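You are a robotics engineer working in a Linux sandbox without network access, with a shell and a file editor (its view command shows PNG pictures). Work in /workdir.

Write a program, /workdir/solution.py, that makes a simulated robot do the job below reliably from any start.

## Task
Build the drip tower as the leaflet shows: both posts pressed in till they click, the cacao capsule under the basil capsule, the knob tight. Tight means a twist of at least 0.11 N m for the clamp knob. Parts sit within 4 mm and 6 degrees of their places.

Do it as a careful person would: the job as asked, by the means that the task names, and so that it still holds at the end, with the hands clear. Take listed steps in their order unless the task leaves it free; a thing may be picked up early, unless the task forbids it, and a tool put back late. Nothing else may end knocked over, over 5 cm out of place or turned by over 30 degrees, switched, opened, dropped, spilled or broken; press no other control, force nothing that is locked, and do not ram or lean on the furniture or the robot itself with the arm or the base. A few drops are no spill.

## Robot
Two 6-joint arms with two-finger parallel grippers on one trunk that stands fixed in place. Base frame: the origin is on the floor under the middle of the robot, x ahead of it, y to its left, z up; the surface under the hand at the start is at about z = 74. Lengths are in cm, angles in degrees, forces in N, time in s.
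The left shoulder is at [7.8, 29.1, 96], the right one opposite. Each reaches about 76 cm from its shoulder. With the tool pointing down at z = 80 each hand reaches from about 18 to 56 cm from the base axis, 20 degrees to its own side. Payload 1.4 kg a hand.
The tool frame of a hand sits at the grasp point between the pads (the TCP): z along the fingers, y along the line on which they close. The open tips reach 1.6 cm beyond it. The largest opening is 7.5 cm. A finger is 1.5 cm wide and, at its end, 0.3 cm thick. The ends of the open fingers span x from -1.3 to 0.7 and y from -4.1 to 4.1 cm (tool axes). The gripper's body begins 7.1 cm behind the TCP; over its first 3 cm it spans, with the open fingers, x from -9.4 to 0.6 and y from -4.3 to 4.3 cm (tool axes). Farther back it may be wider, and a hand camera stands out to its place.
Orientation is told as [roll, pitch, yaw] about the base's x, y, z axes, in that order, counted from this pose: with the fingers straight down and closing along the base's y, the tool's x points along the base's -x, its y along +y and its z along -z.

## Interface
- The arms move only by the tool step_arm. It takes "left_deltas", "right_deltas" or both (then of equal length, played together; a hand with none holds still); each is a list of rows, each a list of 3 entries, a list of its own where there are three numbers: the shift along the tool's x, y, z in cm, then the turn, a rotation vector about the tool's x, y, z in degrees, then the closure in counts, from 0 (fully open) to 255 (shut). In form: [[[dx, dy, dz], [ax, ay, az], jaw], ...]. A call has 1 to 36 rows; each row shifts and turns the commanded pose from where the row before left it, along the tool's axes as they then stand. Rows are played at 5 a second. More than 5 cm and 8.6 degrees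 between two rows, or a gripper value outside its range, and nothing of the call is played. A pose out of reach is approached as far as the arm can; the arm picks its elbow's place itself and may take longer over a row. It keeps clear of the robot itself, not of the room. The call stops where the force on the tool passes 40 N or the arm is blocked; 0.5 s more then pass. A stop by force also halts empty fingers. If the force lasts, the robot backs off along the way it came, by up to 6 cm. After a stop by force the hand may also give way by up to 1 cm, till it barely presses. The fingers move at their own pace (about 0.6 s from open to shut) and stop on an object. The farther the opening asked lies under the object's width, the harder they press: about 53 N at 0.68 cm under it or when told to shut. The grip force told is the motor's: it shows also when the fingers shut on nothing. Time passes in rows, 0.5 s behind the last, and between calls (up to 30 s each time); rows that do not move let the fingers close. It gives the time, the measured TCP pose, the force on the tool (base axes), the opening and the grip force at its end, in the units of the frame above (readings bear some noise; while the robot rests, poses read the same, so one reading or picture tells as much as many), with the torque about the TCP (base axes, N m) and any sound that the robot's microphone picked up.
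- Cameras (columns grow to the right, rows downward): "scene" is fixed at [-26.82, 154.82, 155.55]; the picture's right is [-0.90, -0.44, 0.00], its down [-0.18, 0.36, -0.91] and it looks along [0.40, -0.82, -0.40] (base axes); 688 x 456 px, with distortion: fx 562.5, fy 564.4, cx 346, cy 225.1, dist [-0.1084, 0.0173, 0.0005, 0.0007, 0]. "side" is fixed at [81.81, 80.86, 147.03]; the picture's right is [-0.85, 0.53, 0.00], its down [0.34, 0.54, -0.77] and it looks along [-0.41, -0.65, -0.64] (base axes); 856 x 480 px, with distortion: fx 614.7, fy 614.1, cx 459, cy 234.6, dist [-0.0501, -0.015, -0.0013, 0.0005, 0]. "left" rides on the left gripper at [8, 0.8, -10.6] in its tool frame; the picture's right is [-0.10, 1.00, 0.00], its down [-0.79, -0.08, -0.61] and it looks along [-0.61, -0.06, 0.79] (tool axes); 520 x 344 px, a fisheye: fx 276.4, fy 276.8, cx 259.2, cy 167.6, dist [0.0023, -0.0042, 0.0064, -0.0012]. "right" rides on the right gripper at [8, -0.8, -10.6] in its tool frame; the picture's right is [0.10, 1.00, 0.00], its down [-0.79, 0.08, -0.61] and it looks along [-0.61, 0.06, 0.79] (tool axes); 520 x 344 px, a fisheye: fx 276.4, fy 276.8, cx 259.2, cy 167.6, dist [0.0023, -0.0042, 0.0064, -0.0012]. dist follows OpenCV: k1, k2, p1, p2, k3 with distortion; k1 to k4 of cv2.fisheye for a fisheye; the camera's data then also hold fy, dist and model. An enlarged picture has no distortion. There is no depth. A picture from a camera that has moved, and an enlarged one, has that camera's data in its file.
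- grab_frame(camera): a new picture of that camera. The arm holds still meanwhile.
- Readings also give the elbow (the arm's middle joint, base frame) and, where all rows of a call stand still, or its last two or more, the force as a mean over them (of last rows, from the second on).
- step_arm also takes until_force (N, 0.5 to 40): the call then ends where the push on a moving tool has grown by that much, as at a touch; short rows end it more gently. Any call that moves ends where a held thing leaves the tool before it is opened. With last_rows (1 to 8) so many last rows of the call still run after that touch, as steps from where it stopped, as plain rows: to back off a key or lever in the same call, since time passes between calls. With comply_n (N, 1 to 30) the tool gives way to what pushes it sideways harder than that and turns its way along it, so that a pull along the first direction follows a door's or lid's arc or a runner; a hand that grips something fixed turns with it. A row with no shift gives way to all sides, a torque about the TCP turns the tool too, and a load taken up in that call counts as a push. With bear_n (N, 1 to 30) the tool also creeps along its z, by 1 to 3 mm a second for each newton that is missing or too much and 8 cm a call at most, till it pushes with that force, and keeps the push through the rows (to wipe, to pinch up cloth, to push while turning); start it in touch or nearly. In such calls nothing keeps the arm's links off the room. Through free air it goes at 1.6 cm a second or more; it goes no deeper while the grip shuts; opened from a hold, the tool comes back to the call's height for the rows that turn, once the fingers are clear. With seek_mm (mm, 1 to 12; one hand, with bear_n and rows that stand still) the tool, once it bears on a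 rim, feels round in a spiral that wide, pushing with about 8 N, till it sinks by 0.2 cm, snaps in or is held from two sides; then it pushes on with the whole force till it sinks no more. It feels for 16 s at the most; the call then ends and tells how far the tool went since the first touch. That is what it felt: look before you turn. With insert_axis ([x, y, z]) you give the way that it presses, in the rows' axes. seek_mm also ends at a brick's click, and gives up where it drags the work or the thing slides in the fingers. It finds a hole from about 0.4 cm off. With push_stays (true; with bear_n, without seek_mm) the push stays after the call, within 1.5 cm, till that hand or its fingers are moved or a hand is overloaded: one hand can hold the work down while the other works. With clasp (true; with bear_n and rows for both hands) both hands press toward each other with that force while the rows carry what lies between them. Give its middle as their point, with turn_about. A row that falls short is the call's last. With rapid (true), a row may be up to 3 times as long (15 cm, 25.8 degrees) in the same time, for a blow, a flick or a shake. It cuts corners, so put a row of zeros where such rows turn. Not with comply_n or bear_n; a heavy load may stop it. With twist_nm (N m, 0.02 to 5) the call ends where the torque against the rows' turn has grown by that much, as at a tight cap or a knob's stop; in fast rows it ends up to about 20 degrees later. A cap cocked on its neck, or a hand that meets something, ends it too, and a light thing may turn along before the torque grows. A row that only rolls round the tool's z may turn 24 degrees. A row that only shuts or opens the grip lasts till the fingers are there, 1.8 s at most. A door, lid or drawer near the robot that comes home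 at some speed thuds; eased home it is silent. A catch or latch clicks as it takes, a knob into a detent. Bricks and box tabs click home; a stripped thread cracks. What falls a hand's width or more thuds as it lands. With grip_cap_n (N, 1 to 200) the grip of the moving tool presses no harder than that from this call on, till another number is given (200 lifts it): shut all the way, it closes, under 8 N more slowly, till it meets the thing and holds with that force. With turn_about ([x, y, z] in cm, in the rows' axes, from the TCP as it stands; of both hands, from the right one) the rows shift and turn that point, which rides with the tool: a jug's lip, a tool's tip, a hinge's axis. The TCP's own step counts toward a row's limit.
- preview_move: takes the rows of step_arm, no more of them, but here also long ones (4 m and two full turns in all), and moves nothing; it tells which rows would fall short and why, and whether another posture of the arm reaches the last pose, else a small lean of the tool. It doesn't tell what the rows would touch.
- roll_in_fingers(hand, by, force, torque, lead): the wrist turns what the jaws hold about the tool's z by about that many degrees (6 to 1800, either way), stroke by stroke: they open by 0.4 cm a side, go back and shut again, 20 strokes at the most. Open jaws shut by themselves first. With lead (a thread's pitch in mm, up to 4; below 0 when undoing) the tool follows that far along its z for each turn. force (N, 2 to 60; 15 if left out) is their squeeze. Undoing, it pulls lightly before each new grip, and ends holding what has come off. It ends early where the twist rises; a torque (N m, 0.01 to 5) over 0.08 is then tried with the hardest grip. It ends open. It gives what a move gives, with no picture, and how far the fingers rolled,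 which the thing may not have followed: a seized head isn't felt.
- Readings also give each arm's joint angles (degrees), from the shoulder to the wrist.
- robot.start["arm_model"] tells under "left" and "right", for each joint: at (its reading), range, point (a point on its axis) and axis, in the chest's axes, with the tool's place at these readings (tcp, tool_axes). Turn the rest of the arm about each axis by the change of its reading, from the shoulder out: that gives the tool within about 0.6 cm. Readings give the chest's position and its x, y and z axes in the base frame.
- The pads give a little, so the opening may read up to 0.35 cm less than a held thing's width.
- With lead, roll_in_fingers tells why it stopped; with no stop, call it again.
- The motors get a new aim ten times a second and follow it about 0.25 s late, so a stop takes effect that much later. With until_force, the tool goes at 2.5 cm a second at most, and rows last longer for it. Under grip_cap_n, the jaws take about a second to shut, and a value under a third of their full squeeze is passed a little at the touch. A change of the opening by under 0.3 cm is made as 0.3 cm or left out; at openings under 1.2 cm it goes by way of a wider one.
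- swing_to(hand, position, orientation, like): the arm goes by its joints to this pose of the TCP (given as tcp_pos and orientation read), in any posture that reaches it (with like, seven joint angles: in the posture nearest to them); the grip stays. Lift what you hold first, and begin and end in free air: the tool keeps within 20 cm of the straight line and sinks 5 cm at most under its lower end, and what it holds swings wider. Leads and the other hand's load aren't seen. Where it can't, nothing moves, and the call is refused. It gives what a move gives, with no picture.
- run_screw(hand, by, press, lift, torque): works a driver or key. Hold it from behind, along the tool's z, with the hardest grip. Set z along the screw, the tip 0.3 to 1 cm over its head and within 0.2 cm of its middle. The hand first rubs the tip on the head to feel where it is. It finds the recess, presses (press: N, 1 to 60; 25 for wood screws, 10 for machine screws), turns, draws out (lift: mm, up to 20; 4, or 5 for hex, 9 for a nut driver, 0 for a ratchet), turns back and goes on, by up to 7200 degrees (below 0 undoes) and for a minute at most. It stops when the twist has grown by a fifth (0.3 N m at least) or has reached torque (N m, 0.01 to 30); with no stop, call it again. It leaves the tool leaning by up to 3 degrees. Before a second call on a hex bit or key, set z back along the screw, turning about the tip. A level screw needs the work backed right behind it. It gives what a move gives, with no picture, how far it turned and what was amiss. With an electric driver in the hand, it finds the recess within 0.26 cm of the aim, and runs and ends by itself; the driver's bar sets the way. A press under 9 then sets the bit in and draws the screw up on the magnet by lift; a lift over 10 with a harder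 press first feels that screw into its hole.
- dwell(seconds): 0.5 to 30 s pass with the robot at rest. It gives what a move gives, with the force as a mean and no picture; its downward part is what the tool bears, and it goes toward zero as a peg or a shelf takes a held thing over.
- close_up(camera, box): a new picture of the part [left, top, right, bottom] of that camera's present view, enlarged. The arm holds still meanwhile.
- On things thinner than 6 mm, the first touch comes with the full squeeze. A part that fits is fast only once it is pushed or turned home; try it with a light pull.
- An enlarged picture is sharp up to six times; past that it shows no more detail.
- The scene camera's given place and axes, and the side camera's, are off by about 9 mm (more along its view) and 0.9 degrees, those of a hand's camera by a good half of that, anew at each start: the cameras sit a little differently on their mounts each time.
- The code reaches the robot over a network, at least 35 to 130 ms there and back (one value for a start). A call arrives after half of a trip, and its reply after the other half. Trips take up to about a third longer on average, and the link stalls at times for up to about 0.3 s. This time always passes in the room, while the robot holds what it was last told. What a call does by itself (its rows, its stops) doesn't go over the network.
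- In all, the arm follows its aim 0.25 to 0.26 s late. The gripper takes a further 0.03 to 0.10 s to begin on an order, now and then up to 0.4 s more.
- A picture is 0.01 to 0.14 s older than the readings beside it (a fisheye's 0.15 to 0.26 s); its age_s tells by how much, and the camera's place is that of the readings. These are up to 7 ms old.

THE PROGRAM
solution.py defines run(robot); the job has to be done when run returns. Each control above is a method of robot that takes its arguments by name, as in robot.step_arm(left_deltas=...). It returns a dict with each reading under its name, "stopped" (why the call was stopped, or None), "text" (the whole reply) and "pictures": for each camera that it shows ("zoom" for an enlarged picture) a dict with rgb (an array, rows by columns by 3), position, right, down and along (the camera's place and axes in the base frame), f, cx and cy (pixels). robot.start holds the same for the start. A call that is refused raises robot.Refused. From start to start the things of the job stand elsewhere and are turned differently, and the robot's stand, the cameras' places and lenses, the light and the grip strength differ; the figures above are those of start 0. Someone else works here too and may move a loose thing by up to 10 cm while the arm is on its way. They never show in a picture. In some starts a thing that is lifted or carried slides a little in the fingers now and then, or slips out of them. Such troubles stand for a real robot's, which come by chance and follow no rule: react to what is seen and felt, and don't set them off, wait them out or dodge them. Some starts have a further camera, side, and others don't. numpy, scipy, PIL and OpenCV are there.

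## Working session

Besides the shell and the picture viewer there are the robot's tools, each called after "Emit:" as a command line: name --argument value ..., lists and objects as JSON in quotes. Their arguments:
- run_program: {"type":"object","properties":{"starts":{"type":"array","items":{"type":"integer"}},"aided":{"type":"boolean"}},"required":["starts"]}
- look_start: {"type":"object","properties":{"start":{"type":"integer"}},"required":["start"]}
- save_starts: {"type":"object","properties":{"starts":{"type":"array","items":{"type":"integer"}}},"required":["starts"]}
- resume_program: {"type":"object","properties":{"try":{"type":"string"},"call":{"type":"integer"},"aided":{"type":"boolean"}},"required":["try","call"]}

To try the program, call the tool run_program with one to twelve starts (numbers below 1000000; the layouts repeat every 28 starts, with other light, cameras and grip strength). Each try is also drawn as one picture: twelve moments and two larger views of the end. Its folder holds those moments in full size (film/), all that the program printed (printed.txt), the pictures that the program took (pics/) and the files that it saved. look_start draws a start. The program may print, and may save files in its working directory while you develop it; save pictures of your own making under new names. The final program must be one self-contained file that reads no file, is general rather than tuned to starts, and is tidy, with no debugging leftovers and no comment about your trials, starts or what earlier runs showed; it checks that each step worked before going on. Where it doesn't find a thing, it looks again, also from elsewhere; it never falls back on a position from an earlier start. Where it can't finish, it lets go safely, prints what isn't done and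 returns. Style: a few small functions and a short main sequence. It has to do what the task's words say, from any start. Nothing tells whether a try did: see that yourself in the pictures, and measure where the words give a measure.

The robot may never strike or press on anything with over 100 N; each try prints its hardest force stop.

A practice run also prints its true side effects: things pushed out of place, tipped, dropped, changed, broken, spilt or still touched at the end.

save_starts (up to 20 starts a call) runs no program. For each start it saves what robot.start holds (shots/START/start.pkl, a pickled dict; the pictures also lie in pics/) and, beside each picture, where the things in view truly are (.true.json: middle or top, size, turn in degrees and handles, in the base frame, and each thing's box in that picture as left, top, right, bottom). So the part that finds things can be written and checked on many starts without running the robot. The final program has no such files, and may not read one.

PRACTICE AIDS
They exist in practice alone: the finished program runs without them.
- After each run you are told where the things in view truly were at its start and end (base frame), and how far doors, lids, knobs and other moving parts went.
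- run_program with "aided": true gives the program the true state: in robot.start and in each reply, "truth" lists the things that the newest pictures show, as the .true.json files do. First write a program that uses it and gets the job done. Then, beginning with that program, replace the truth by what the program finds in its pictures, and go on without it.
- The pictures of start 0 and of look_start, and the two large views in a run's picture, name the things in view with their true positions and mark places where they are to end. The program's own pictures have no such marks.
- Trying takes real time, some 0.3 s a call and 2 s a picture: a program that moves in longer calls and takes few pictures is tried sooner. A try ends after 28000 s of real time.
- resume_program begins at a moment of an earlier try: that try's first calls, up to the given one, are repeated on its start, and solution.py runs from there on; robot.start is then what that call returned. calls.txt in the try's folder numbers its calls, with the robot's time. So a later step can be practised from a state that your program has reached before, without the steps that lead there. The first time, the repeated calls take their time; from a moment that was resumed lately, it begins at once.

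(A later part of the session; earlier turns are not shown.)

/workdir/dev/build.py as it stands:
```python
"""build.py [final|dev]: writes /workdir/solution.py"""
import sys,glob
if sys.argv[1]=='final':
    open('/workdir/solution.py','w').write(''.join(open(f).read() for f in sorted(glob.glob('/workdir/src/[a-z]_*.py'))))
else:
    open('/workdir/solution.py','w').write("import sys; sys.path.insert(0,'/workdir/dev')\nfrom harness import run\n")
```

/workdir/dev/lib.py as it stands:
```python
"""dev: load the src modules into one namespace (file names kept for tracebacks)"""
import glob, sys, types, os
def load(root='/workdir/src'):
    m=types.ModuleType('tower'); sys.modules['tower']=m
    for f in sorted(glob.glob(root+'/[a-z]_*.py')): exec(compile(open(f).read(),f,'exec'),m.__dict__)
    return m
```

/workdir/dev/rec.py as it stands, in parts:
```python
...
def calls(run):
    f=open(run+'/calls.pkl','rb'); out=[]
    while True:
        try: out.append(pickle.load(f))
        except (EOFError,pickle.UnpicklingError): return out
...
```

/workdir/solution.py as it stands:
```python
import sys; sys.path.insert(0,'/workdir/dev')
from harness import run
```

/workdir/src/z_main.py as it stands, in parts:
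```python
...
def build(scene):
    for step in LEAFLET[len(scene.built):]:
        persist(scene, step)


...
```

Emit:
run_program --starts '[35,38,47,37,40,28,31,33,34]' --aided true

```text
start 35: the program ran to its end; ended at 1118 s after 837 calls; force stops 0; side effects: none; picture: runs/023_start35/film.png
truly, at the start (base frame, cm): tower base middle [70.7, 6.0, 75.5], turned -88.0 degrees; small flask middle [35.9, 9.4, 77.2], turned -19.0 degrees; drip funnel middle [55.4, 29.1, 79.1], turned -108.0 degrees; small ring arm middle [49.7, 0.7, 74.8], turned -10.0 degrees; large ring arm middle [45.9, -21.1, 74.8], turned -100.0 degrees; infusion glass middle [71.8, 37.1, 77.4], turned 64.0 degrees; stem filter middle [50.1, 12.2, 77.6], turned 89.0 degrees; cacao capsule middle [36.8, -33.2, 75.1], turned 93.0 degrees; basil capsule middle [32.4, -10.6, 75.1], turned -124.0 degrees; drip spreader middle [35.5, 20.6, 74.8], turned -91.0 degrees; rum reservoir middle [37.1, 29.9, 77.7], turned 102.0 degrees; reservoir lid middle [44.5, 27.5, 74.8], turned -67.0 degrees; valve needle middle [61.7, -24.7, 78.5], turned -100.0 degrees; long post middle [64.0, -11.8, 84.0], turned -100.0 degrees; short post middle [62.8, -18.2, 83.0], turned -100.0 degrees; clamp knob middle [44.1, -34.9, 75.3], turned 151.0 degrees
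truly, at the end (base frame, cm): tower base middle [70.3, 6.1, 75.5], turned -90.0 degrees; small flask middle [35.9, 9.4, 77.2], turned -19.0 degrees; drip funnel middle [55.4, 29.1, 79.1], turned -108.0 degrees; small ring arm middle [39.5, 43.1, 74.8], turned -180.0 degrees; large ring arm middle [45.9, -21.1, 74.8], turned -100.0 degrees; infusion glass middle [71.8, 37.1, 77.4], turned 64.0 degrees; stem filter middle [50.1, 12.2, 77.6], turned 89.0 degrees; cacao capsule middle [36.8, -33.2, 75.1], turned 93.0 degrees; basil capsule middle [33.5, -19.6, 75.1], turned -139.0 degrees; drip spreader middle [35.5, 20.6, 74.8], turned -91.0 degrees; rum reservoir middle [37.1, 29.9, 77.7], turned 102.0 degrees; reservoir lid middle [44.5, 27.5, 74.8], turned -67.0 degrees; valve needle middle [61.7, -24.7, 78.5], turned -100.0 degrees; long post middle [64.0, -11.8, 84.0], turned -100.0 degrees; short post middle [62.8, -18.2, 83.0], turned -100.0 degrees; clamp knob middle [44.1, -34.9, 75.3], turned 151.0 degrees
ended: Trouble('the small flask could not be built in')
0 built; calls 837 wall 1117 cpu 146 MB 423

start 38: the program ran to its end; ended at 1370 s after 860 calls; force stops 0; side effects: none; picture: runs/023_start38/film.png
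truly, at the start (base frame, cm): tower base middle [63.1, 3.7, 75.5], turned 22.0 degrees; small flask middle [42.6, -1.7, 77.2], turned -8.0 degrees; drip funnel middle [59.1, 20.1, 79.1], turned -95.0 degrees; small ring arm middle [43.7, -16.5, 74.8], turned 111.0 degrees; large ring arm middle [57.8, -25.8, 74.8], turned -91.0 degrees; infusion glass middle [49.7, 41.1, 77.4], turned 86.0 degrees; stem filter middle [42.3, 29.8, 77.6], turned 9.0 degrees; cacao capsule middle [47.3, -45.2, 75.1], turned 6.0 degrees; basil capsule middle [39.0, -31.7, 75.1], turned -15.0 degrees; drip spreader middle [45.1, 10.9, 74.8], turned -154.0 degrees; rum reservoir middle [44.0, 20.7, 77.7], turned -79.0 degrees; reservoir lid middle [70.9, 22.2, 74.8], turned -42.0 degrees; valve needle middle [67.8, -33.1, 78.5], turned -111.0 degrees; long post middle [72.4, -20.9, 84.0], turned -111.0 degrees; short post middle [70.1, -27.0, 83.0], turned -111.0 degrees; clamp knob middle [48.2, -35.4, 75.3], turned 97.0 degrees
truly, at the end (base frame, cm): tower base middle [60.9, 4.3, 75.5], turned 24.0 degrees; small flask middle [32.7, 13.2, 77.2], turned 7.0 degrees; drip funnel middle [59.1, 20.1, 79.1], turned -95.0 degrees; small ring arm middle [43.7, -16.5, 74.8], turned 111.0 degrees; large ring arm middle [57.8, -25.8, 74.8], turned -91.0 degrees; infusion glass middle [49.7, 41.1, 77.4], turned 86.0 degrees; stem filter middle [42.3, 29.8, 77.6], turned 9.0 degrees; cacao capsule middle [47.3, -45.2, 75.1], turned 6.0 degrees; basil capsule middle [39.0, -31.7, 75.1], turned -15.0 degrees; drip spreader middle [45.1, 10.9, 74.8], turned -154.0 degrees; rum reservoir middle [44.0, 20.7, 77.7], turned -79.0 degrees; reservoir lid middle [70.9, 22.2, 74.8], turned -42.0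 degrees; valve needle middle [67.8, -33.1, 78.5], turned -111.0 degrees; long post middle [72.4, -20.9, 84.0], turned -111.0 degrees; short post middle [70.1, -27.0, 83.0], turned -111.0 degrees; clamp knob middle [48.2, -35.4, 75.3], turned 97.0 degrees
ended: Trouble('the small flask could not be built in')
0 built; calls 860 wall 1224 cpu 119 MB 386

start 47: the program ran to its end; ended at 1813 s after 1156 calls; force stops 0; side effects: none; picture: runs/023_start47/film.png
truly, at the start (base frame, cm): tower base middle [39.2, -2.5, 75.5], turned -39.0 degrees; small flask middle [45.6, 24.8, 77.2], turned -82.0 degrees; drip funnel middle [57.2, 18.0, 79.1], turned -90.0 degrees; small ring arm middle [43.4, -25.9, 74.8], turned -107.0 degrees; large ring arm middle [58.0, 1.6, 74.8], turned -101.0 degrees; infusion glass middle [33.8, 18.6, 77.4], turned -166.0 degrees; stem filter middle [38.9, 39.2, 77.6], turned 152.0 degrees; cacao capsule middle [44.7, -41.8, 75.1], turned -3.0 degrees; basil capsule middle [63.4, -37.1, 75.1], turned -74.0 degrees; drip spreader middle [78.0, 31.2, 74.8], turned -58.0 degrees; rum reservoir middle [67.9, 19.8, 77.7], turned -89.0 degrees; reservoir lid middle [43.0, 47.9, 74.8], turned -107.0 degrees; valve needle middle [57.8, -26.5, 78.5], turned -107.0 degrees; long post middle [61.6, -13.9, 84.0], turned -107.0 degrees; short post middle [59.7, -20.1, 83.0], turned -107.0 degrees; clamp knob middle [33.6, -25.2, 75.3], turned 141.0 degrees
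truly, at the end (base frame, cm): tower base middle [38.8, -3.2, 75.5], turned -165.0 degrees; small flask middle [35.5, -4.1, 79.6], turned -112.0 degrees; drip funnel middle [35.5, -4.2, 83.5], turned -120.0 degrees; small ring arm middle [38.6, -3.2, 89.3], turned -165.0 degrees; large ring arm middle [38.4, -3.2, 99.3], turned -165.0 degrees; infusion glass middle [35.4, -4.2, 89.5], turned 166.0 degrees; stem filter middle [35.4, -4.2, 91.0], turned 94.0 degrees; cacao capsule middle [35.3, -4.2, 88.9], turned 58.0 degrees; basil capsule middle [35.4, -4.2, 91.0], turned -32.0 degrees; drip spreader middle [35.4, -4.2, 93.1], turned -102.0 degrees; rum reservoir middle [35.4, -4.0, 100.0], turned -134.0 degrees; reservoir lid middle [35.4, -4.0, 103.9], turned 179.0 degrees; valve needle middle [35.4, -4.0, 102.3], turned -61.0 degrees; long post middle [43.6, -1.9, 82.5], turned -75.0 degrees; short post middle [43.6, -1.9, 94.7], turned -75.0 degrees; clamp knob middle [43.6, -1.9, 101.4], turned 147.0 degrees
small flask: the tower base is not where it was
drip spreader: the drip spreader is not where it was
drip spreader: the drip spreader is not where it was
finished
15 built; calls 1156 wall 2352 cpu 162 MB 516

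start 37: the program ran to its end; ended at 1775 s after 1056 calls; force stops 0; side effects: none; picture: runs/023_start37/film.png
truly, at the start (base frame, cm): tower base middle [32.5, 14.3, 75.5], turned 179.0 degrees; small flask middle [25.7, 25.3, 77.2], turned -167.0 degrees; drip funnel middle [56.2, 30.6, 79.1], turned -107.0 degrees; small ring arm middle [34.0, -29.4, 74.8], turned -53.0 degrees; large ring arm middle [56.4, 7.9, 74.8], turned -4.0 degrees; infusion glass middle [42.7, 35.8, 77.4], turned 85.0 degrees; stem filter middle [57.2, 18.3, 77.6], turned -146.0 degrees; cacao capsule middle [40.1, -12.7, 75.1], turned 47.0 degrees; basil capsule middle [40.0, -4.2, 75.1], turned -21.0 degrees; drip spreader middle [33.0, 36.5, 74.8], turned -164.0 degrees; rum reservoir middle [35.8, 53.1, 77.7], turned 71.0 degrees; reservoir lid middle [45.9, 25.7, 74.8], turned 14.0 degrees; valve needle middle [52.6, -24.4, 78.5], turned -124.0 degrees; long post middle [59.9, -13.4, 84.0], turned -124.0 degrees; short post middle [56.3, -18.9, 83.0], turned -124.0 degrees; clamp knob middle [63.5, -35.6, 75.3], turned 149.0 degrees
truly, at the end (base frame, cm): tower base middle [38.7, -1.2, 75.5], turned 177.0 degrees; small flask middle [35.3, -1.1, 79.6], turned 174.0 degrees; drip funnel middle [35.4, -1.1, 83.5], turned -154.0 degrees; small ring arm middle [38.5, -1.3, 89.3], turned 177.0 degrees; large ring arm middle [38.3, -1.2, 99.3], turned 177.0 degrees; infusion glass middle [35.3, -1.2, 89.5], turned 19.0 degrees; stem filter middle [35.2, -1.2, 91.0], turned 179.0 degrees; cacao capsule middle [35.1, -1.2, 88.9], turned 73.0 degrees; basil capsule middle [35.2, -1.1, 91.0], turned -1.0 degrees; drip spreader middle [35.2, -1.2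, 93.1], turned 116.0 degrees; rum reservoir middle [35.3, -1.1, 100.0], turned -8.0 degrees; reservoir lid middle [35.2, -1.1, 103.9], turned -20.0 degrees; valve needle middle [35.2, -1.0, 102.3], turned -79.0 degrees; long post middle [43.7, -1.5, 82.5], turned 177.0 degrees; short post middle [43.7, -1.5, 94.7], turned -92.0 degrees; clamp knob middle [43.6, -1.5, 101.4], turned -179.0 degrees
finished
15 built; calls 1056 wall 2361 cpu 86 MB 384

start 40: the program ran to its end; ended at 1758 s after 1083 calls; force stops 0; side effects: none; picture: runs/023_start40/film.png
truly, at the start (base frame, cm): tower base middle [53.7, 14.7, 75.5], turned 91.0 degrees; small flask middle [35.9, 6.5, 77.2], turned -172.0 degrees; drip funnel middle [60.1, 34.3, 79.1], turned -95.0 degrees; small ring arm middle [31.4, 19.2, 74.8], turned 73.0 degrees; large ring arm middle [38.3, -7.6, 74.8], turned 22.0 degrees; infusion glass middle [54.6, 61.3, 77.4], turned 3.0 degrees; stem filter middle [41.0, 30.9, 77.6], turned -84.0 degrees; cacao capsule middle [35.0, -22.9, 75.1], turned -54.0 degrees; basil capsule middle [46.4, -26.1, 75.1], turned 32.0 degrees; drip spreader middle [26.2, 43.6, 74.8], turned -19.0 degrees; rum reservoir middle [34.7, 53.9, 77.7], turned -32.0 degrees; reservoir lid middle [26.4, 32.4, 74.8], turned -97.0 degrees; valve needle middle [60.2, -14.9, 78.5], turned -78.0 degrees; long post middle [57.4, -2.1, 84.0], turned -78.0 degrees; short post middle [58.8, -8.5, 83.0], turned -78.0 degrees; clamp knob middle [47.1, -18.5, 75.3], turned 109.0 degrees
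truly, at the end (base frame, cm): tower base middle [39.0, -3.3, 75.5], turned 172.0 degrees; small flask middle [35.6, -2.8, 79.6], turned 156.0 degrees; drip funnel middle [35.7, -2.8, 83.5], turned -158.0 degrees; small ring arm middle [38.8, -3.2, 89.3], turned 171.0 degrees; large ring arm middle [38.6, -3.0, 99.3], turned 169.0 degrees; infusion glass middle [35.5, -2.7, 89.5], turned -66.0 degrees; stem filter middle [35.5, -2.8, 91.0], turned -136.0 degrees; cacao capsule middle [35.5, -2.8, 88.9], turned -32.0 degrees; basil capsule middle [35.6, -2.8, 91.0], turned 72.0 degrees; drip spreader middle [35.6, -2.7, 93.1], turned -132.0 degrees; rum reservoir middle [35.6, -2.3, 100.0], turned -120.0 degrees; reservoir lid middle [35.6, -2.3, 103.9], turned -135.0 degrees; valve needle middle [35.7, -2.3, 102.3], turned -52.0 degrees; long post middle [43.9, -4.0, 82.5], turned -99.0 degrees; short post middle [43.9, -4.0, 94.7], turned -100.0 degrees; clamp knob middle [43.9, -4.0, 101.4], turned 121.0 degrees
small flask: the large ring arm is not where it was
finished
15 built; calls 1083 wall 2354 cpu 87 MB 387

start 28: the program ran to its end; ended at 2005 s after 1252 calls; force stops 0; side effects: none; picture: runs/023_start28/film.png
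truly, at the start (base frame, cm): tower base middle [51.5, 11.1, 75.5], turned -119.0 degrees; small flask middle [37.4, 57.1, 77.2], turned -173.0 degrees; drip funnel middle [59.8, 27.5, 79.1], turned -89.0 degrees; small ring arm middle [32.3, 1.6, 74.8], turned -86.0 degrees; large ring arm middle [47.0, -6.2, 74.8], turned 0.0 degrees; infusion glass middle [48.3, 31.2, 77.4], turned -23.0 degrees; stem filter middle [74.6, 35.0, 77.6], turned -162.0 degrees; cacao capsule middle [39.9, -16.1, 75.1], turned -121.0 degrees; basil capsule middle [27.8, -20.6, 75.1], turned 75.0 degrees; drip spreader middle [35.9, 21.3, 74.8], turned -39.0 degrees; rum reservoir middle [41.4, 43.0, 77.7], turned -69.0 degrees; reservoir lid middle [32.2, 45.9, 74.8], turned 99.0 degrees; valve needle middle [63.7, -19.6, 78.5], turned -86.0 degrees; long post middle [62.7, -6.6, 84.0], turned -86.0 degrees; short post middle [63.2, -13.0, 83.0], turned -86.0 degrees; clamp knob middle [44.9, -37.3, 75.3], turned -165.0 degrees
truly, at the end (base frame, cm): tower base middle [39.0, -1.5, 75.5], turned -168.0 degrees; small flask middle [35.7, -2.3, 79.6], turned 94.0 degrees; drip funnel middle [35.8, -2.3, 83.5], turned -138.0 degrees; small ring arm middle [38.8, -1.6, 89.3], turned -168.0 degrees; large ring arm middle [38.7, -1.5, 99.3], turned -169.0 degrees; infusion glass middle [35.6, -2.3, 89.5], turned -72.0 degrees; stem filter middle [35.5, -2.4, 91.0], turned 150.0 degrees; cacao capsule middle [35.6, -2.3, 88.9], turned -93.0 degrees; basil capsule middle [35.5, -2.4, 91.0], turned 111.0 degrees; drip spreader middle [35.6, -2.3, 93.1], turned -73.0 degrees; rum reservoir middle [35.6, -2.1, 100.0], turned -134.0 degrees; reservoir lid middle [35.6, -2.0, 103.9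], turned -3.0 degrees; valve needle middle [35.6, -1.9, 102.3], turned -46.0 degrees; long post middle [43.9, -0.5, 82.5], turned 12.0 degrees; short post middle [43.9, -0.5, 94.7], turned -79.0 degrees; clamp knob middle [43.9, -0.5, 101.4], turned -118.0 degrees
small flask: the large ring arm is not where it was
long post: the tower base is not where it was
long post: the tower base is not where it was
finished
15 built; calls 1252 wall 2571 cpu 97 MB 394

start 31: the program ran to its end; ended at 1603 s after 1030 calls; force stops 0; side effects: none; picture: runs/023_start31/film.png
truly, at the start (base frame, cm): tower base middle [43.7, 1.6, 75.5], turned -82.0 degrees; small flask middle [24.2, 20.0, 77.2], turned 64.0 degrees; drip funnel middle [45.3, 17.5, 79.1], turned -89.0 degrees; small ring arm middle [32.4, -45.8, 74.8], turned -97.0 degrees; large ring arm middle [56.8, -11.8, 74.8], turned 91.0 degrees; infusion glass middle [55.8, 33.5, 77.4], turned 1.0 degrees; stem filter middle [60.7, 47.6, 77.6], turned 109.0 degrees; cacao capsule middle [25.6, -11.2, 75.1], turned 74.0 degrees; basil capsule middle [24.9, -20.5, 75.1], turned -169.0 degrees; drip spreader middle [25.0, -2.1, 74.8], turned -58.0 degrees; rum reservoir middle [33.6, 39.9, 77.7], turned -46.0 degrees; reservoir lid middle [57.0, 18.7, 74.8], turned -157.0 degrees; valve needle middle [47.7, -31.4, 78.5], turned -90.0 degrees; long post middle [47.8, -18.3, 84.0], turned -90.0 degrees; short post middle [47.7, -24.8, 83.0], turned -90.0 degrees; clamp knob middle [29.6, -28.8, 75.3], turned 176.0 degrees
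truly, at the end (base frame, cm): tower base middle [41.5, -4.0, 75.5], turned -172.0 degrees; small flask middle [38.2, -4.5, 79.6], turned 12.0 degrees; drip funnel middle [38.2, -4.5, 83.5], turned -128.0 degrees; small ring arm middle [41.3, -4.0, 89.3], turned -172.0 degrees; large ring arm middle [41.2, -4.1, 99.3], turned -172.0 degrees; infusion glass middle [38.1, -4.5, 89.5], turned -50.0 degrees; stem filter middle [38.0, -4.5, 91.0], turned 43.0 degrees; cacao capsule middle [38.0, -4.6, 88.9], turned 96.0 degrees; basil capsule middle [38.0, -4.5, 91.0], turned -131.0 degrees; drip spreader middle [38.1, -4.6, 93.1], turned -95.0 degrees; rum reservoir middle [38.1, -4.4, 100.0], turned -143.0 degrees; reservoir lid middle [38.1, -4.4, 103.9], turned 106.0 degrees; valve needle middle [38.1, -4.4, 102.3], turned -51.0 degrees; long post middle [46.5, -3.3, 82.5], turned -82.0 degrees; short post middle [46.5, -3.3, 94.7], turned -82.0 degrees; clamp knob middle [46.5, -3.3, 101.4], turned -156.0 degrees
finished
15 built; calls 1030 wall 2083 cpu 86 MB 383

start 33: the program ran to its end; ended at 2234 s after 1412 calls; force stops 0; side effects: none; picture: runs/023_start33/film.png
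truly, at the start (base frame, cm): tower base middle [55.0, 5.7, 75.5], turned 102.0 degrees; small flask middle [30.2, 33.8, 77.2], turned 179.0 degrees; drip funnel middle [54.8, 23.1, 79.1], turned -90.0 degrees; small ring arm middle [32.4, -25.8, 74.8], turned 85.0 degrees; large ring arm middle [49.3, -20.7, 74.8], turned 119.0 degrees; infusion glass middle [66.8, 34.3, 77.4], turned 119.0 degrees; stem filter middle [41.5, 30.5, 77.6], turned 22.0 degrees; cacao capsule middle [54.9, -45.1, 75.1], turned -77.0 degrees; basil capsule middle [49.8, -35.2, 75.1], turned -30.0 degrees; drip spreader middle [37.4, 15.5, 74.8], turned -161.0 degrees; rum reservoir middle [39.1, 49.5, 77.4], turned -23.0 degrees; reservoir lid middle [42.1, 53.3, 74.8], turned 15.0 degrees; valve needle middle [61.9, -26.4, 78.5], turned -109.0 degrees; long post middle [66.1, -13.9, 84.0], turned -109.0 degrees; short post middle [64.0, -20.1, 83.0], turned -109.0 degrees; clamp knob middle [40.3, -34.3, 75.3], turned -121.0 degrees
truly, at the end (base frame, cm): tower base middle [39.4, -2.8, 75.5], turned 169.0 degrees; small flask middle [36.0, -2.1, 79.6], turned 110.0 degrees; drip funnel middle [36.1, -2.0, 83.5], turned -130.0 degrees; small ring arm middle [39.2, -2.7, 89.3], turned 169.0 degrees; large ring arm middle [39.1, -2.7, 99.3], turned 169.0 degrees; infusion glass middle [36.1, -2.0, 89.5], turned 64.0 degrees; stem filter middle [36.0, -2.1, 91.0], turned -30.0 degrees; cacao capsule middle [36.0, -2.1, 88.9], turned -19.0 degrees; basil capsule middle [35.9, -2.0, 91.0], turned 22.0 degrees; drip spreader middle [36.1, -2.0, 93.1], turned -167.0 degrees; rum reservoir middle [36.1, -2.0, 100.0], turned -34.0 degrees; reservoir lid middle [36.1, -2.0, 103.9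], turned -56.0 degrees; valve needle middle [36.1, -1.9, 102.3], turned -68.0 degrees; long post middle [44.3, -3.7, 82.5], turned -101.0 degrees; short post middle [44.3, -3.7, 94.7], turned -101.0 degrees; clamp knob middle [44.3, -3.7, 101.4], turned -81.0 degrees
infusion glass: the infusion glass is not where it was
cacao capsule: the cacao capsule is not where it was
drip spreader: the drip spreader is not where it was
large ring arm: stopped in row 4 (right hand): the held thing left the tool; the commanded pose is now the measured one
finished
15 built; calls 1412 wall 3094 cpu 291 MB 402

start 34: the program ran to its end; ended at 1768 s after 1073 calls; force stops 0; side effects: none; picture: runs/023_start34/film.png
truly, at the start (base frame, cm): tower base middle [49.3, 10.6, 75.5], turned 176.0 degrees; small flask middle [48.0, -5.3, 77.2], turned 1.0 degrees; drip funnel middle [52.6, 23.1, 79.1], turned -106.0 degrees; small ring arm middle [38.1, -20.5, 74.8], turned 86.0 degrees; large ring arm middle [25.1, -9.0, 74.8], turned -89.0 degrees; infusion glass middle [61.3, 25.1, 77.4], turned 133.0 degrees; stem filter middle [47.0, 52.0, 77.6], turned 76.0 degrees; cacao capsule middle [65.2, -15.7, 75.1], turned -34.0 degrees; basil capsule middle [56.5, -36.3, 75.1], turned 47.0 degrees; drip spreader middle [33.8, 25.9, 74.8], turned 87.0 degrees; rum reservoir middle [36.4, 38.3, 77.7], turned -156.0 degrees; reservoir lid middle [29.0, 17.3, 74.8], turned -176.0 degrees; valve needle middle [49.8, -27.1, 78.5], turned -106.0 degrees; long post middle [53.2, -14.4, 84.0], turned -106.0 degrees; short post middle [51.5, -20.7, 83.0], turned -106.0 degrees; clamp knob middle [38.3, -1.8, 75.3], turned 175.0 degrees
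truly, at the end (base frame, cm): tower base middle [40.9, -0.4, 75.5], turned -178.0 degrees; small flask middle [37.4, -0.5, 79.6], turned -12.0 degrees; drip funnel middle [37.4, -0.5, 83.5], turned -148.0 degrees; small ring arm middle [40.7, -0.4, 89.3], turned -178.0 degrees; large ring arm middle [40.5, -0.3, 99.3], turned -179.0 degrees; infusion glass middle [37.5, -0.5, 89.5], turned 89.0 degrees; stem filter middle [37.4, -0.6, 91.0], turned 2.0 degrees; cacao capsule middle [37.5, -0.5, 88.9], turned -5.0 degrees; basil capsule middle [37.4, -0.6, 91.0], turned 92.0 degrees; drip spreader middle [37.5, -0.5, 93.1], turned 59.0 degrees; rum reservoir middle [37.4, -0.3, 100.0], turned 144.0 degrees; reservoir lid middle [37.4, -0.3, 103.9], turned 155.0 degrees; valve needle middle [37.5, -0.3, 102.3], turned -57.0 degrees; long post middle [45.9, -0.2, 82.5], turned -88.0 degrees; short post middle [45.9, -0.2, 94.7], turned -88.0 degrees; clamp knob middle [45.9, -0.2, 101.4], turned 148.0 degrees
finished
15 built; calls 1073 wall 2496 cpu 123 MB 393
```

```bash
cd /workdir
dev/lg 023_start35 130 215 | cut -c1-170; echo; dev/lg 023_start38 100 150 | cut -c1-170
```

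```text
 135 look left arm:.87/72 filt:.86/33
 135 held w .83 f 35.5 [-.25 .41 .02 -.19 -.03 -4.29]
 135 put_down left
 139 look left arm:.92/72 rese:.76/53 rack:.80/10
 144 push [-.07 -.08 .28 .22 -.12 .1] F [3.3, .8, 2.2] w .84 z 75.77 foot [45.09 43.04 74.05] lean .3
 144 lowered to .05 [-.1 .04] true [39.6, 43.0, 74.8] yaw-180.0 tilt0 z[74.0, 75.6]
 144 let_go left .84
 149 look left arm:.91/127 rese:.76/32
 150 advance small flask
 150 pull_nearer tower base
 153 look left base:.77/133 rack:.94/11
 155 push [-.04 . .06 -.05 -.26 .37] F [1.9, -.2, 3.6] w .0 z 77.84 
 156 push [-.23 -.46 -.33 1.62 -.53 .23] F [5.8, -1.8, 1.8] w .0 z 77.87 
 157 push [-.12 -.34 -.29 1.35 -.37 .22] F [3.9, -2.0, 2.3] w .0 z 77.81 
 158 push [-.22 -.54 -.41 2.16 -.36 .14] F [8.7, -4.0, 1.4] w .0 z 77.86 
 159 push [-.23 -.51 -.41 1.95 -.41 .21] F [5.7, -2.4, 3.7] w .0 z 77.85 
 160 push [-.19 -.43 -.43 1.74 -.54 .22] F [8.0, -3.4, 3.4] w .0 z 77.77 
 161 !! Stopped stopped in row 3 (left hand): the arm was blocked (hand on something outside); the commanded pose is now the measured one
 166 look left base:.78/158 rack:.92/14
 167 advance small flask
 167 pull_nearer tower base
 170 look left base:.83/152 rack:.93/17
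 172 push [.33 .17 .15 -.42 .27 .11] F [-9.5, 4.1, 5.5] w .0 z 77.79 
 173 push [.07 -.33 -.15 1.34 -.14 -.01] F [9.8, -5.7, .5] w .0 z 77.91 
 174 push [-.11 -.53 -.37 1.92 -.4 -.07] F [7.0, -2.9, .7] w .0 z 77.90 
 175 push [-.14 -.57 -.24 1.93 -.25 .06] F [11.3, -4.3, -.1] w .0 z 78.03 
 176 push [-.15 -.55 -.08 2.03 -.41 -.08] F [8.6, -2.8, 1.3] w .0 z 78.13 
 177 push [-.17 -.58 .08 1.74 -.39 -.08] F [5.2, -1.8, 3.6] w .0 z 78.27 
 178 push [-.01 -.41 .17 1.13 -.5 -.07] F [4.4, -1.5, 5.5] w .0 z 78.21 
 179 !! Stopped stopped in row 2 (left hand): the arm was blocked (hand on something outside); the commanded pose is now the measured one
 184 look left base:.70/160 filt:.94/13
 185 advance small flask
 185 pull_nearer tower base
 188 look left base:.82/148 rack:.92/15
 190 push [.28 .07 .17 -.68 .54 .27] F [4.2, -2.7, 2.7] w .0 z 77.88 
 191 push [-.02 -.41 -.3 1.28 .17 .08] F [5.7, -3.8, .8] w .0 z 77.86 
 192 push [.04 -.4 -.3 1.6 .21 -.13] F [3.3, -2.2, 1.1] w .0 z 77.85 
 193 push [-.01 -.58 -.29 1.78 .06 .02] F [7.3, -2.6, 1.2] w .0 z 77.99 
 194 push [-.04 -.63 -.28 1.87 -.1 -.11] F [4.6, -1.6, 2.9] w .0 z 78.04 
 195 push [-.12 -.71 -.32 2.07 -.11 -.11] F [7.9, -3.9, 2.3] w .0 z 78.07 
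 196 !! Stopped stopped in row 3 (left hand): the arm was blocked (hand on something outside); the commanded pose is now the measured one
 201 look left base:.77/156 rack:.97/11
 202 advance small flask
 202 pull_nearer tower base
 205 look left base:.82/153 rack:.95/17
 207 push [.29 .08 .13 -.43 .31 .23] F [4.9, -2.2, 3.3] w .0 z 77.87 
 208 push [-.08 -.3 -.24 1.24 -.1 .11] F [5.2, -2.0, 1.1] w .0 z 77.88 
 209 push [-.06 -.36 -.36 1.83 -.22 .04] F [.1, .0, 2.3] w .0 z 77.82 
 210 push [-.1 -.51 -.26 2.12 -.39 -.09] F [7.1, -2.3, 1.0] w .0 z 78.01 
 211 push [-.2 -.56 -.15 2.21 -.45 .12] F [7.5, -3.0, 2.2] w .0 z 78.14 
 212 push [-.07 -.38 .13 1.25 -.26 -.03] F [-2.6, 2.5, 6.6] w .0 z 78.20 
 213 push [-.13 -.4 .2 1.32 -.54 .13] F [4.8, -1.8, 3.3] w .0 z 78.28 
 214 push [-.15 -.42 .14 1.22 -.45 .33] F [5.3, -1.7, 3.4] w .0 z 78.24 
 215 push [-.11 -.37 .17 .85 -.2 .53] F [4.4, -.9, 4.6] w .0 z 78.23 

 101 look left flas:.91/101 arm:.93/53
 108 look left flas:.84/89 arm:.94/31
 108 held w 5.7 f 22.7 [.02 .05 .41 -.26 -.18 .05]
 108 put_down left
 111 look left flas:.81/89
 115 push [-. .06 .3 -.08 .01 -.04] F [-1.6, 1.3, 6.0] w 5.7 z 77.51 foot [33.9 12.98 74.21] lean .1
 115 lowered to .21 [-.1 -.02] true [32.7, 13.2, 77.3] yaw7.0 tilt0 z[74.0, 80.5]
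 115 let_go left 5.70
 120 look left flas:.91/101
 121 advance small flask
 121 pull_nearer tower base
 124 look left base:.84/158
 126 push [.01 -.07 .13 .3 .04 -.23] F [-5.4, 2.8, 5.2] w .0 z 77.95 
 127 push [.18 .58 -.3 -1.61 -.21 .25] F [-6.7, 2.1, 3.2] w .0 z 77.90 
 128 push [.09 .34 -.15 -.82 -.16 .1] F [-4.7, 3.0, 3.8] w .0 z 77.90 
 129 push [.09 .53 -.17 -1.3 -.26 -.06] F [5.2, -1.8, 2.1] w .0 z 77.99 
 130 push [.15 .69 -.38 -1.93 -.22 .25] F [6.0, -.2, 3.6] w .0 z 77.89 
 131 !! Stopped stopped in row 3 (left hand): the arm was blocked (hand on something outside); the commanded pose is now the measured one
 132 !! Stopped stopped in row 13 (left hand): the arm was blocked (hand on something outside); the commanded pose is now the measured one
 133 !! Stopped stopped in row 15 (left hand): the arm was blocked (hand on something outside); the commanded pose is now the measured one
 134 !! Stopped stopped in row 18 (left hand): the arm was blocked (hand on something outside); the commanded pose is now the measured one
 139 look left base:.78/172 spre:.74/13
 140 advance small flask
 140 pull_nearer tower base
 143 look left base:.85/161
 145 push [.02 -.32 .24 .83 -.21 -.1] F [-3.5, 1.8, 3.9] w .0 z 77.94 
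 146 push [-.04 .48 -.14 -1.45 -.61 .12] F [9.2, -3.6, 1.6] w .0 z 78.02 
 147 push [.13 .43 -.22 -1.48 -.35 .2] F [-4.3, 2.1, 4.2] w .0 z 77.91 
 148 push [.09 .63 -.23 -1.58 -.44 .25] F [9.9, -3.2, .3] w .0 z 78.01 
 149 push [.15 .67 -.42 -1.81 -.35 .42] F [5.7, -1.4, 1.2] w .0 z 77.87 
 150 !! Stopped stopped in row 3 (left hand): the arm was blocked (hand on something outside); the commanded pose is now the measured one
```

```bash
cd /workdir/dev; cat t22.py; cat > t23.py <<'E'
from off import *
log=rec.calls('../runs/'+sys.argv[1]); a,b=map(int,sys.argv[2:4])
for i in range(a,b+1):
    k,kw,r=log[i]
    if k!='step_arm': print(i,k); continue
    h='left' if 'left_deltas' in kw else 'right'; rows=kw[h+'_deltas']
    print(i,h[0],len(rows),'d',np.sum([x[0] for x in rows],0).round(1),np.sum([x[1] for x in rows],0).round(0),'t',r['t'],r[h+'_tcp_pos'],r[h+'_orientation'],'F',r[h+'_wrist_force'],'q',r[h+'_joint angles'],(r['stopped'] or '')[:40],[l for l in r['text'].split('\n') if not re.match(r'(t:|left|right|chest|stop)',l)] or '')
E
python t23.py 023_start35 154 164; python t23.py 023_start35 171 181;  python t23.py 023_start38 126 136
```

```text
from off import *
import re
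def meas(r,a):
    R=Rotation.from_euler('xyz',r[a+'_orientation'],degrees=True).as_matrix(); return pose(R,r[a+'_tcp_pos'])@pointing(0,0)
run=sys.argv[1]; lo,hi=map(int,sys.argv[2:4])
L=rec.calls('../runs/'+run); cmd={a:meas(L[0][2],a) for a in('left','right')}; now=dict(cmd); t=0
for i,(k,kw,r) in enumerate(L[1:hi+1],1):
    if k!='step_arm': t=r.get('t',t); continue
    a='left' if 'left_deltas' in kw else 'right'; P=[cmd[a]]; sd=1 if a=='left' else -1
    for d,w,j in kw[a+'_deltas']: P.append(P[-1]@twist(np.r_[d,np.radians(w)]))
    M=meas(r,a); s=r['stopped'] or ''; q=lambda T:solve_joints(sd,inv(shoulder(sd))@T)
    if i>=lo and (s or norm((M-P[-1])[:3,3])>2): print(i,len(P)-1,f"dt {r['t']-t:.1f}",'cmd',(P[-1]-P[0])[:3,3].round(1),'mv',(M-now[a])[:3,3].round(1),'lag',(P[-1]-M)[:3,3].round(1),'dq',(q(P[-1])-q(M)).round(1),r[a+'_wrist_force'],s[28:60])
    cmd[a]=M if s else P[-1]; t=r['t']
    for b in cmd: now[b]=meas(r,b)
    if s:
        for b in cmd: cmd[b]=now[b]
154 l 6 d [-0.2  0.8  3.9] [-0. -0.  0.] t 198.6 [69.29, 3.92, 79.44] [40.5, 3.9, -124.7] F [-5.9, 2.4, 0.1] q [25.2, 74.6, 0.0, 42.1, 22.8, 86.8, -99.7]  
155 l 21 d [-0.6 -3.9  2.5] [ 4. -1. -1.] t 203.4 [69.25, 3.98, 77.83] [40.3, 3.8, -124.0] F [1.9, -0.2, 3.6] q [25.3, 76.4, 0.0, 42.0, 21.2, 87.2, -99.1]  
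156 l 2 d [-0.3 -0.8 -0.6] [-0. -0.  0.] t 204.4 [68.87, 4.02, 77.84] [42.0, 4.0, -124.0] F [5.8, -1.8, 1.8] q [25.4, 73.5, 0.0, 49.2, 15.2, 87.2, -99.0]  
157 l 2 d [-0.4 -1.5  0.1] [ 2. -1. -0.] t 205.4 [68.37, 4.1, 77.77] [41.7, 3.9, -124.1] F [3.9, -2.0, 2.3] q [25.5, 72.1, 0.0, 51.9, 14.3, 87.2, -99.0]  
158 l 2 d [-0.4 -1.2 -0.1] [ 1. -0. -0.] t 206.4 [68.12, 4.17, 77.82] [42.5, 3.9, -124.2] F [8.7, -4.0, 1.4] q [25.5, 70.7, 0.0, 55.2, 11.5, 87.0, -99.1]  
159 l 3 d [-0.4 -1.6  0.3] [ 3. -1. -0.] t 207.6 [67.87, 4.26, 77.8] [42.3, 3.9, -124.1] F [5.7, -2.4, 3.7] q [25.6, 70.0, 0.0, 56.5, 11.1, 87.2, -98.9]  
160 l 3 d [-0.4 -1.6  0.3] [ 2. -1. -0.] t 208.8 [67.56, 4.33, 77.72] [42.1, 4.0, -124.0] F [8.0, -3.4, 3.4] q [25.7, 69.4, 0.0, 57.8, 10.6, 87.4, -98.8]  
161 l 3 d [-0.4 -1.5  0.2] [ 2. -1. -0.] t 210.6 [68.03, 4.36, 78.8] [44.5, 4.7, -123.5] F [0.5, 1.1, -0.6] q [25.6, 68.2, 0.0, 59.7, 7.4, 87.8, -98.9] stopped in row 3 (left hand): the arm wa 
162 l 1 d [ 0. -0.  0.] [0. 0. 0.] t 211.4 [67.69, 4.53, 78.38] [43.2, 4.5, -123.6] F [-0.1, -0.2, 0.4] q [25.6, 68.2, 0.0, 59.7, 8.8, 87.8, -98.9]  
163 l 3 d [ 0.1  0.8 -1.4] [ 1. -0. -0.] t 212.6 [66.89, 4.71, 78.94] [40.9, 3.8, -123.7] F [3.1, -1.5, -1.0] q [25.7, 66.5, 0.0, 60.0, 12.5, 87.6, -98.5]  
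164 l 7 d [-0.4 -1.4 -4.4] [ 2. -1. -0.] t 214.6 [63.34, 6.38, 81.61] [38.3, 2.9, -124.2] F [2.8, -1.7, -0.8] q [25.6, 55.1, 0.0, 74.2, 12.4, 86.9, -98.5]  
171 l 6 d [0.1 0.7 4. ] [0. 0. 0.] t 223.4 [68.58, 4.23, 78.3] [38.3, 2.8, -124.7] F [-10.1, 4.6, 0.9] q [25.1, 75.0, 0.0, 42.3, 24.5, 86.2, -99.2]  
172 l 15 d [-0.3 -2.6  2. ] [ 2. -0. -0.] t 227.1 [68.9, 4.0, 77.79] [39.9, 3.6, -124.5] F [-9.5, 4.1, 5.5] q [25.3, 75.6, 0.0, 43.4, 21.1, 86.9, -99.3]  
173 l 2 d [-0.3 -0.7 -0.6] [-0.  0.  0.] t 228.2 [68.54, 4.1, 77.9] [41.7, 3.9, -124.4] F [9.8, -5.7, 0.5] q [25.4, 72.4, 0.0, 51.0, 14.9, 86.9, -99.3]  
174 l 2 d [-0.3 -0.9 -0.3] [ 1. -0. -0.] t 229.2 [68.22, 4.24, 77.88] [42.3, 4.1, -124.3] F [7.0, -2.9, 0.7] q [25.5, 70.9, 0.0, 54.6, 12.1, 87.0, -99.3]  
175 l 3 d [-0.5 -1.5  0.1] [ 2. -1. -0.] t 230.4 [67.86, 4.37, 78.0] [42.3, 3.9, -124.3] F [11.3, -4.3, -0.1] q [25.4, 69.7, 0.0, 56.8, 11.1, 86.9, -99.2]  
176 l 2 d [-0.4 -1.4  0.1] [ 2. -1. -0.] t 231.4 [67.4, 4.54, 78.1] [42.4, 4.1, -124.3] F [8.6, -2.8, 1.3] q [25.5, 68.1, 0.0, 59.8, 9.6, 87.0, -99.2]  
177 l 2 d [-0.4 -1.2 -0. ] [ 2. -0. -0.] t 232.4 [66.86, 4.72, 78.23] [42.1, 4.1, -124.3] F [5.2, -1.8, 3.6] q [25.6, 66.6, 0.0, 62.4, 8.8, 87.1, -99.2]  
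178 l 2 d [-0.4 -1.1 -0.2] [ 1. -0. -0.] t 233.4 [66.07, 4.85, 78.16] [41.5, 4.2, -124.2] F [4.4, -1.5, 5.5] q [25.9, 65.0, 0.0, 65.5, 7.8, 87.6, -98.9]  
179 l 2 d [-0.3 -0.7 -0.4] [ 0. -0. -0.] t 234.9 [65.89, 5.03, 78.85] [43.1, 4.7, -123.8] F [-0.1, 0.0, -0.7] q [26.0, 63.1, 0.0, 69.1, 4.6, 88.2, -98.9] stopped in row 2 (left hand): the arm wa 
180 l 1 d [ 0. -0.  0.] [0. 0. 0.] t 235.7 [65.74, 5.11, 78.69] [42.5, 4.6, -123.8] F [0.2, -1.2, 0.5] q [26.0, 63.1, 0.0, 69.1, 5.2, 88.1, -98.9]  
181 l 3 d [ 0.1  1.1 -1.5] [ 1. -0. -0.] t 236.9 [65.05, 5.24, 79.41] [40.3, 3.8, -124.1] F [-5.7, 3.3, 0.5] q [26.0, 61.4, 0.0, 68.8, 9.4, 87.7, -98.6]  
126 l 17 d [-0.5  2.8  2.7] [-4. -1.  0.] t 149.6 [64.33, 4.9, 77.55] [-27.9, 4.8, 77.3] F [-5.4, 2.8, 5.2] q [19.0, 71.3, 0.0, 46.5, 34.0, 88.8, 97.9]  
127 l 2 d [ 0.2  0.9 -0.4] [ 0. -0.  0.] t 150.8 [64.15, 4.9, 77.46] [-29.8, 5.2, 77.6] F [-6.7, 2.1, 3.2] q [19.1, 68.6, 0.0, 53.2, 28.1, 88.8, 98.4]  
128 l 3 d [0.3 1.7 0.3] [-3.  0.  1.] t 152.0 [63.56, 4.87, 77.46] [-29.0, 5.1, 77.5] F [-4.7, 3.0, 3.8] q [19.3, 67.7, 0.0, 54.6, 28.4, 88.9, 98.5]  
129 l 2 d [ 0.2  1.1 -0.1] [-1.  0.  0.] t 153.0 [63.14, 4.84, 77.53] [-29.5, 5.1, 77.3] F [5.2, -1.8, 2.1] q [19.5, 66.1, 0.0, 58.0, 26.1, 88.9, 98.4]  
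130 l 2 d [0.3 1.4 0.1] [-2.  0.  0.] t 154.0 [62.98, 4.85, 77.42] [-30.1, 5.2, 77.6] F [6.0, -0.2, 3.6] q [19.6, 65.2, 0.0, 60.4, 23.9, 89.1, 98.9]  
131 l 3 d [0.4 1.8 0.4] [-3.  1.  1.] t 155.8 [63.68, 4.9, 77.83] [-31.6, 5.3, 78.8] F [1.4, -0.8, -0.7] q [19.5, 65.1, 0.0, 60.3, 22.6, 89.8, 99.8] stopped in row 3 (left hand): the arm wa 
132 l 13 d [0.9 9.4 2.6] [-19.   1.   4.] t 159.5 [63.68, 4.97, 77.97] [-30.8, 4.9, 78.4] F [2.2, -0.5, 0.0] q [19.5, 65.6, 0.0, 58.4, 24.8, 89.9, 99.2] stopped in row 13 (left hand): the arm w 
133 l 15 d [ 1.3 10.9  3.3] [-21.   2.   4.] t 163.6 [63.66, 5.02, 78.06] [-30.5, 4.8, 78.1] F [0.8, -0.6, 0.2] q [19.4, 65.7, 0.0, 57.9, 25.5, 89.7, 98.9] stopped in row 15 (left hand): the arm w 
134 l 18 d [ 1.7 12.4  3.9] [-24.   2.   4.] t 168.3 [61.62, 4.4, 78.51] [-26.8, 6.3, 75.0] F [0.5, 0.2, -1.2] q [19.7, 64.3, 0.0, 58.2, 30.3, 86.5, 97.1] stopped in row 18 (left hand): the arm w 
135 l 1 d [0. 0. 0.] [-0.  0.  0.] t 169.1 [61.3, 4.55, 78.3] [-25.8, 6.2, 75.2] F [1.0, -0.6, 0.3] q [19.7, 64.3, 0.0, 58.2, 31.2, 86.5, 97.1]  
136 l 3 d [ 0.1 -0.5 -1.8] [-1. -0. -0.] t 170.3 [60.31, 4.79, 79.12] [-22.9, 6.0, 74.9] F [-5.9, 1.5, 0.3] q [19.7, 63.3, 0.0, 56.9, 36.4, 86.3, 96.6]  
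```

```bash
cd /workdir; grep -n '!!' runs/023_start33/log.txt | cut -c1-150; dev/lg 023_start33 440 640 | grep -v "push\|drop" | cut -c1-170
```

```text
209: 584    !! Lost the infusion glass is not where it was
291: 834   !! Lost the cacao capsule is not where it was
325: 891    !! Lost the drip spreader is not where it was
377: 999      !! Stopped stopped in row 4 (right hand): the held thing left the tool; the commanded pose is now the measured one
459:1215      !! Stopped stopped in row 9 (right hand): the torque grew by the amount asked; the commanded pose is now the measured one
461:1220      !! Stopped stopped in row 6 (right hand): the torque grew by the amount asked; the commanded pose is now the measured one
464:1230      !! Stopped stopped in row 4 (right hand): the torque grew by the amount asked; the commanded pose is now the measured one
466:1235      !! Stopped stopped in row 6 (right hand): the torque grew by the amount asked; the commanded pose is now the measured one
469:1245      !! Stopped stopped in row 4 (right hand): the torque grew by the amount asked; the commanded pose is now the measured one
471:1250      !! Stopped stopped in row 11 (right hand): the torque grew by the amount asked; the commanded pose is now the measured one
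473:1255      !! Stopped stopped in row 6 (right hand): the torque grew by the amount asked; the commanded pose is now the measured one
 442 line_up left small ring arm
 444 look left post:.91/24 arm:.75/57
 445 look right post:.86/56 arm:.85/47
 448 look left post:.99/11 arm:.72/70
 449 look right post:.85/52 arm:.88/52
 453 look left post:.89/17 arm:.74/61
 454 look right post:.87/56 arm:.91/51
 460 lowered to .23 [-.03 -.03] true [39.2, -2.7, 89.6] yaw169.0 tilt2 z[88.5, 90.7]
 460 let_go left 1.70
 465 look left post:.81/23 arm:.88/144 base:.94/18
 466 look right post:.93/17 arm:.87/109 funn:.89/47
 466 seated small ring arm True [-.03 .04 .5] lean 2.5 yaw -.3 z 89.00 true [39.2, -2.7, 89.6] yaw169.0 tilt2 z[88.5, 90.7]
 467 advance small ring arm
 467 take small ring arm left tilt25 cost2.2
 471 look left arm:.85/148 funn:.96/13 post:.83/31
 474 look left arm:.82/143 base:1.01/19 funn:.98/13 post:.80/29
 481 look left arm:.76/96 base:1.00/20 post:.88/24
 481 held w 1.7 f 50.8 [.12 -.1 .17 .16 -.11 .49]
 481 insert left small ring arm
 484 line_up left small ring arm
 486 look left post:.00/9 arm:.86/49
 487 look right post:.75/76 arm:.88/63
 492 look left post:.00/6 arm:.73/58
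 493 look right post:.85/56 arm:.87/67
 499 lowered to -.06 [-.02 -.08] true [39.3, -2.7, 89.3] yaw169.0 tilt1 z[88.4, 90.1]
 499 let_go left 1.70
 504 look left post:.88/47 arm:.90/134 funn:.96/15
 505 look right post:.66/25 arm:.90/126 funn:.81/59
 505 seated small ring arm True [-.02 -. .06] lean 1.6 yaw .0 z 88.56 true [39.3, -2.7, 89.2] yaw169.0 tilt2 z[88.2, 90.2]
 506 advance small ring arm
 506 advance short post
 506 take short post right tilt40 cost3.5
 510 look right post:.92/84 need:.98/37 rack:.94/59
 513 look right post:.94/72 need:.95/37 rack:.97/67
 520 look right post:.99/66 need:.95/37 rack:.99/63
 520 held w 2.74 f 50.1 [-.05 -.21 .16 -.37 .31 -.21]
 520 insert right short post
 523 line_up right short post
 525 look left post:.96/12 post:.97/30 arm:.86/57
 526 look right post:.72/13 post:.93/40 arm:.95/24
 530 look left post:.00/6 post:.96/33 arm:.85/59
 531 look right post:.00/9 post:.96/40 arm:.94/23
 536 look left post:.00/6 post:.88/34 arm:.85/57
 537 look right post:.63/12 post:.88/40 arm:.97/27
 545 wiggle -> z 97.69 [45.6 -4.19 88.28]
 546 lowered to .21 [.07 .27] true [44.3, -3.9, 94.8] yaw-101.0 tilt1 z[88.2, 101.4]
 546 let_go right 2.70
 551 look left post:.00/0 post:.92/53 arm:.89/29
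 552 look right post:.00/0 post:.93/83 arm:.97/33
 552 seated short post True [-.01 -.02 .24] lean 1.3 yaw 90.3 z 88.33 true [44.3, -3.7, 94.8] yaw-100.0 tilt0 z[88.3, 101.3]
 553 advance short post
 553 press_home short post
 557 look left post:.89/87 arm:.94/29
 560 look left post:.92/85 base:1.00/11 arm:.95/30
 567 TEXT ['heard: snap']
 567 let_go left 2.70
 572 look left post:.89/85 base:1.01/11 arm:.99/34
 572 seated short post None [.01 -.03 .14] lean 1.3 yaw 90.7 z 88.21 true [44.3, -3.7, 94.7] yaw-100.0 tilt0 z[88.1, 101.2]
 573 advance infusion glass
 573 take infusion glass left tilt20 cost2.4
 576 look left glas:.53/108 lid:.42/32
 577 look left glas:.68/108 lid:.60/29 rack:.91/88
 580 look left glas:.59/108 lid:.50/30
 584 !! Lost the infusion glass is not where it was
 584 clear_hands
 585 let_go left 5.51
 589 advance infusion glass
 589 search infusion glass
 602 missing ['infusion glass'] leaning [('rum reservoir', 27)]
 602 survey_all
```

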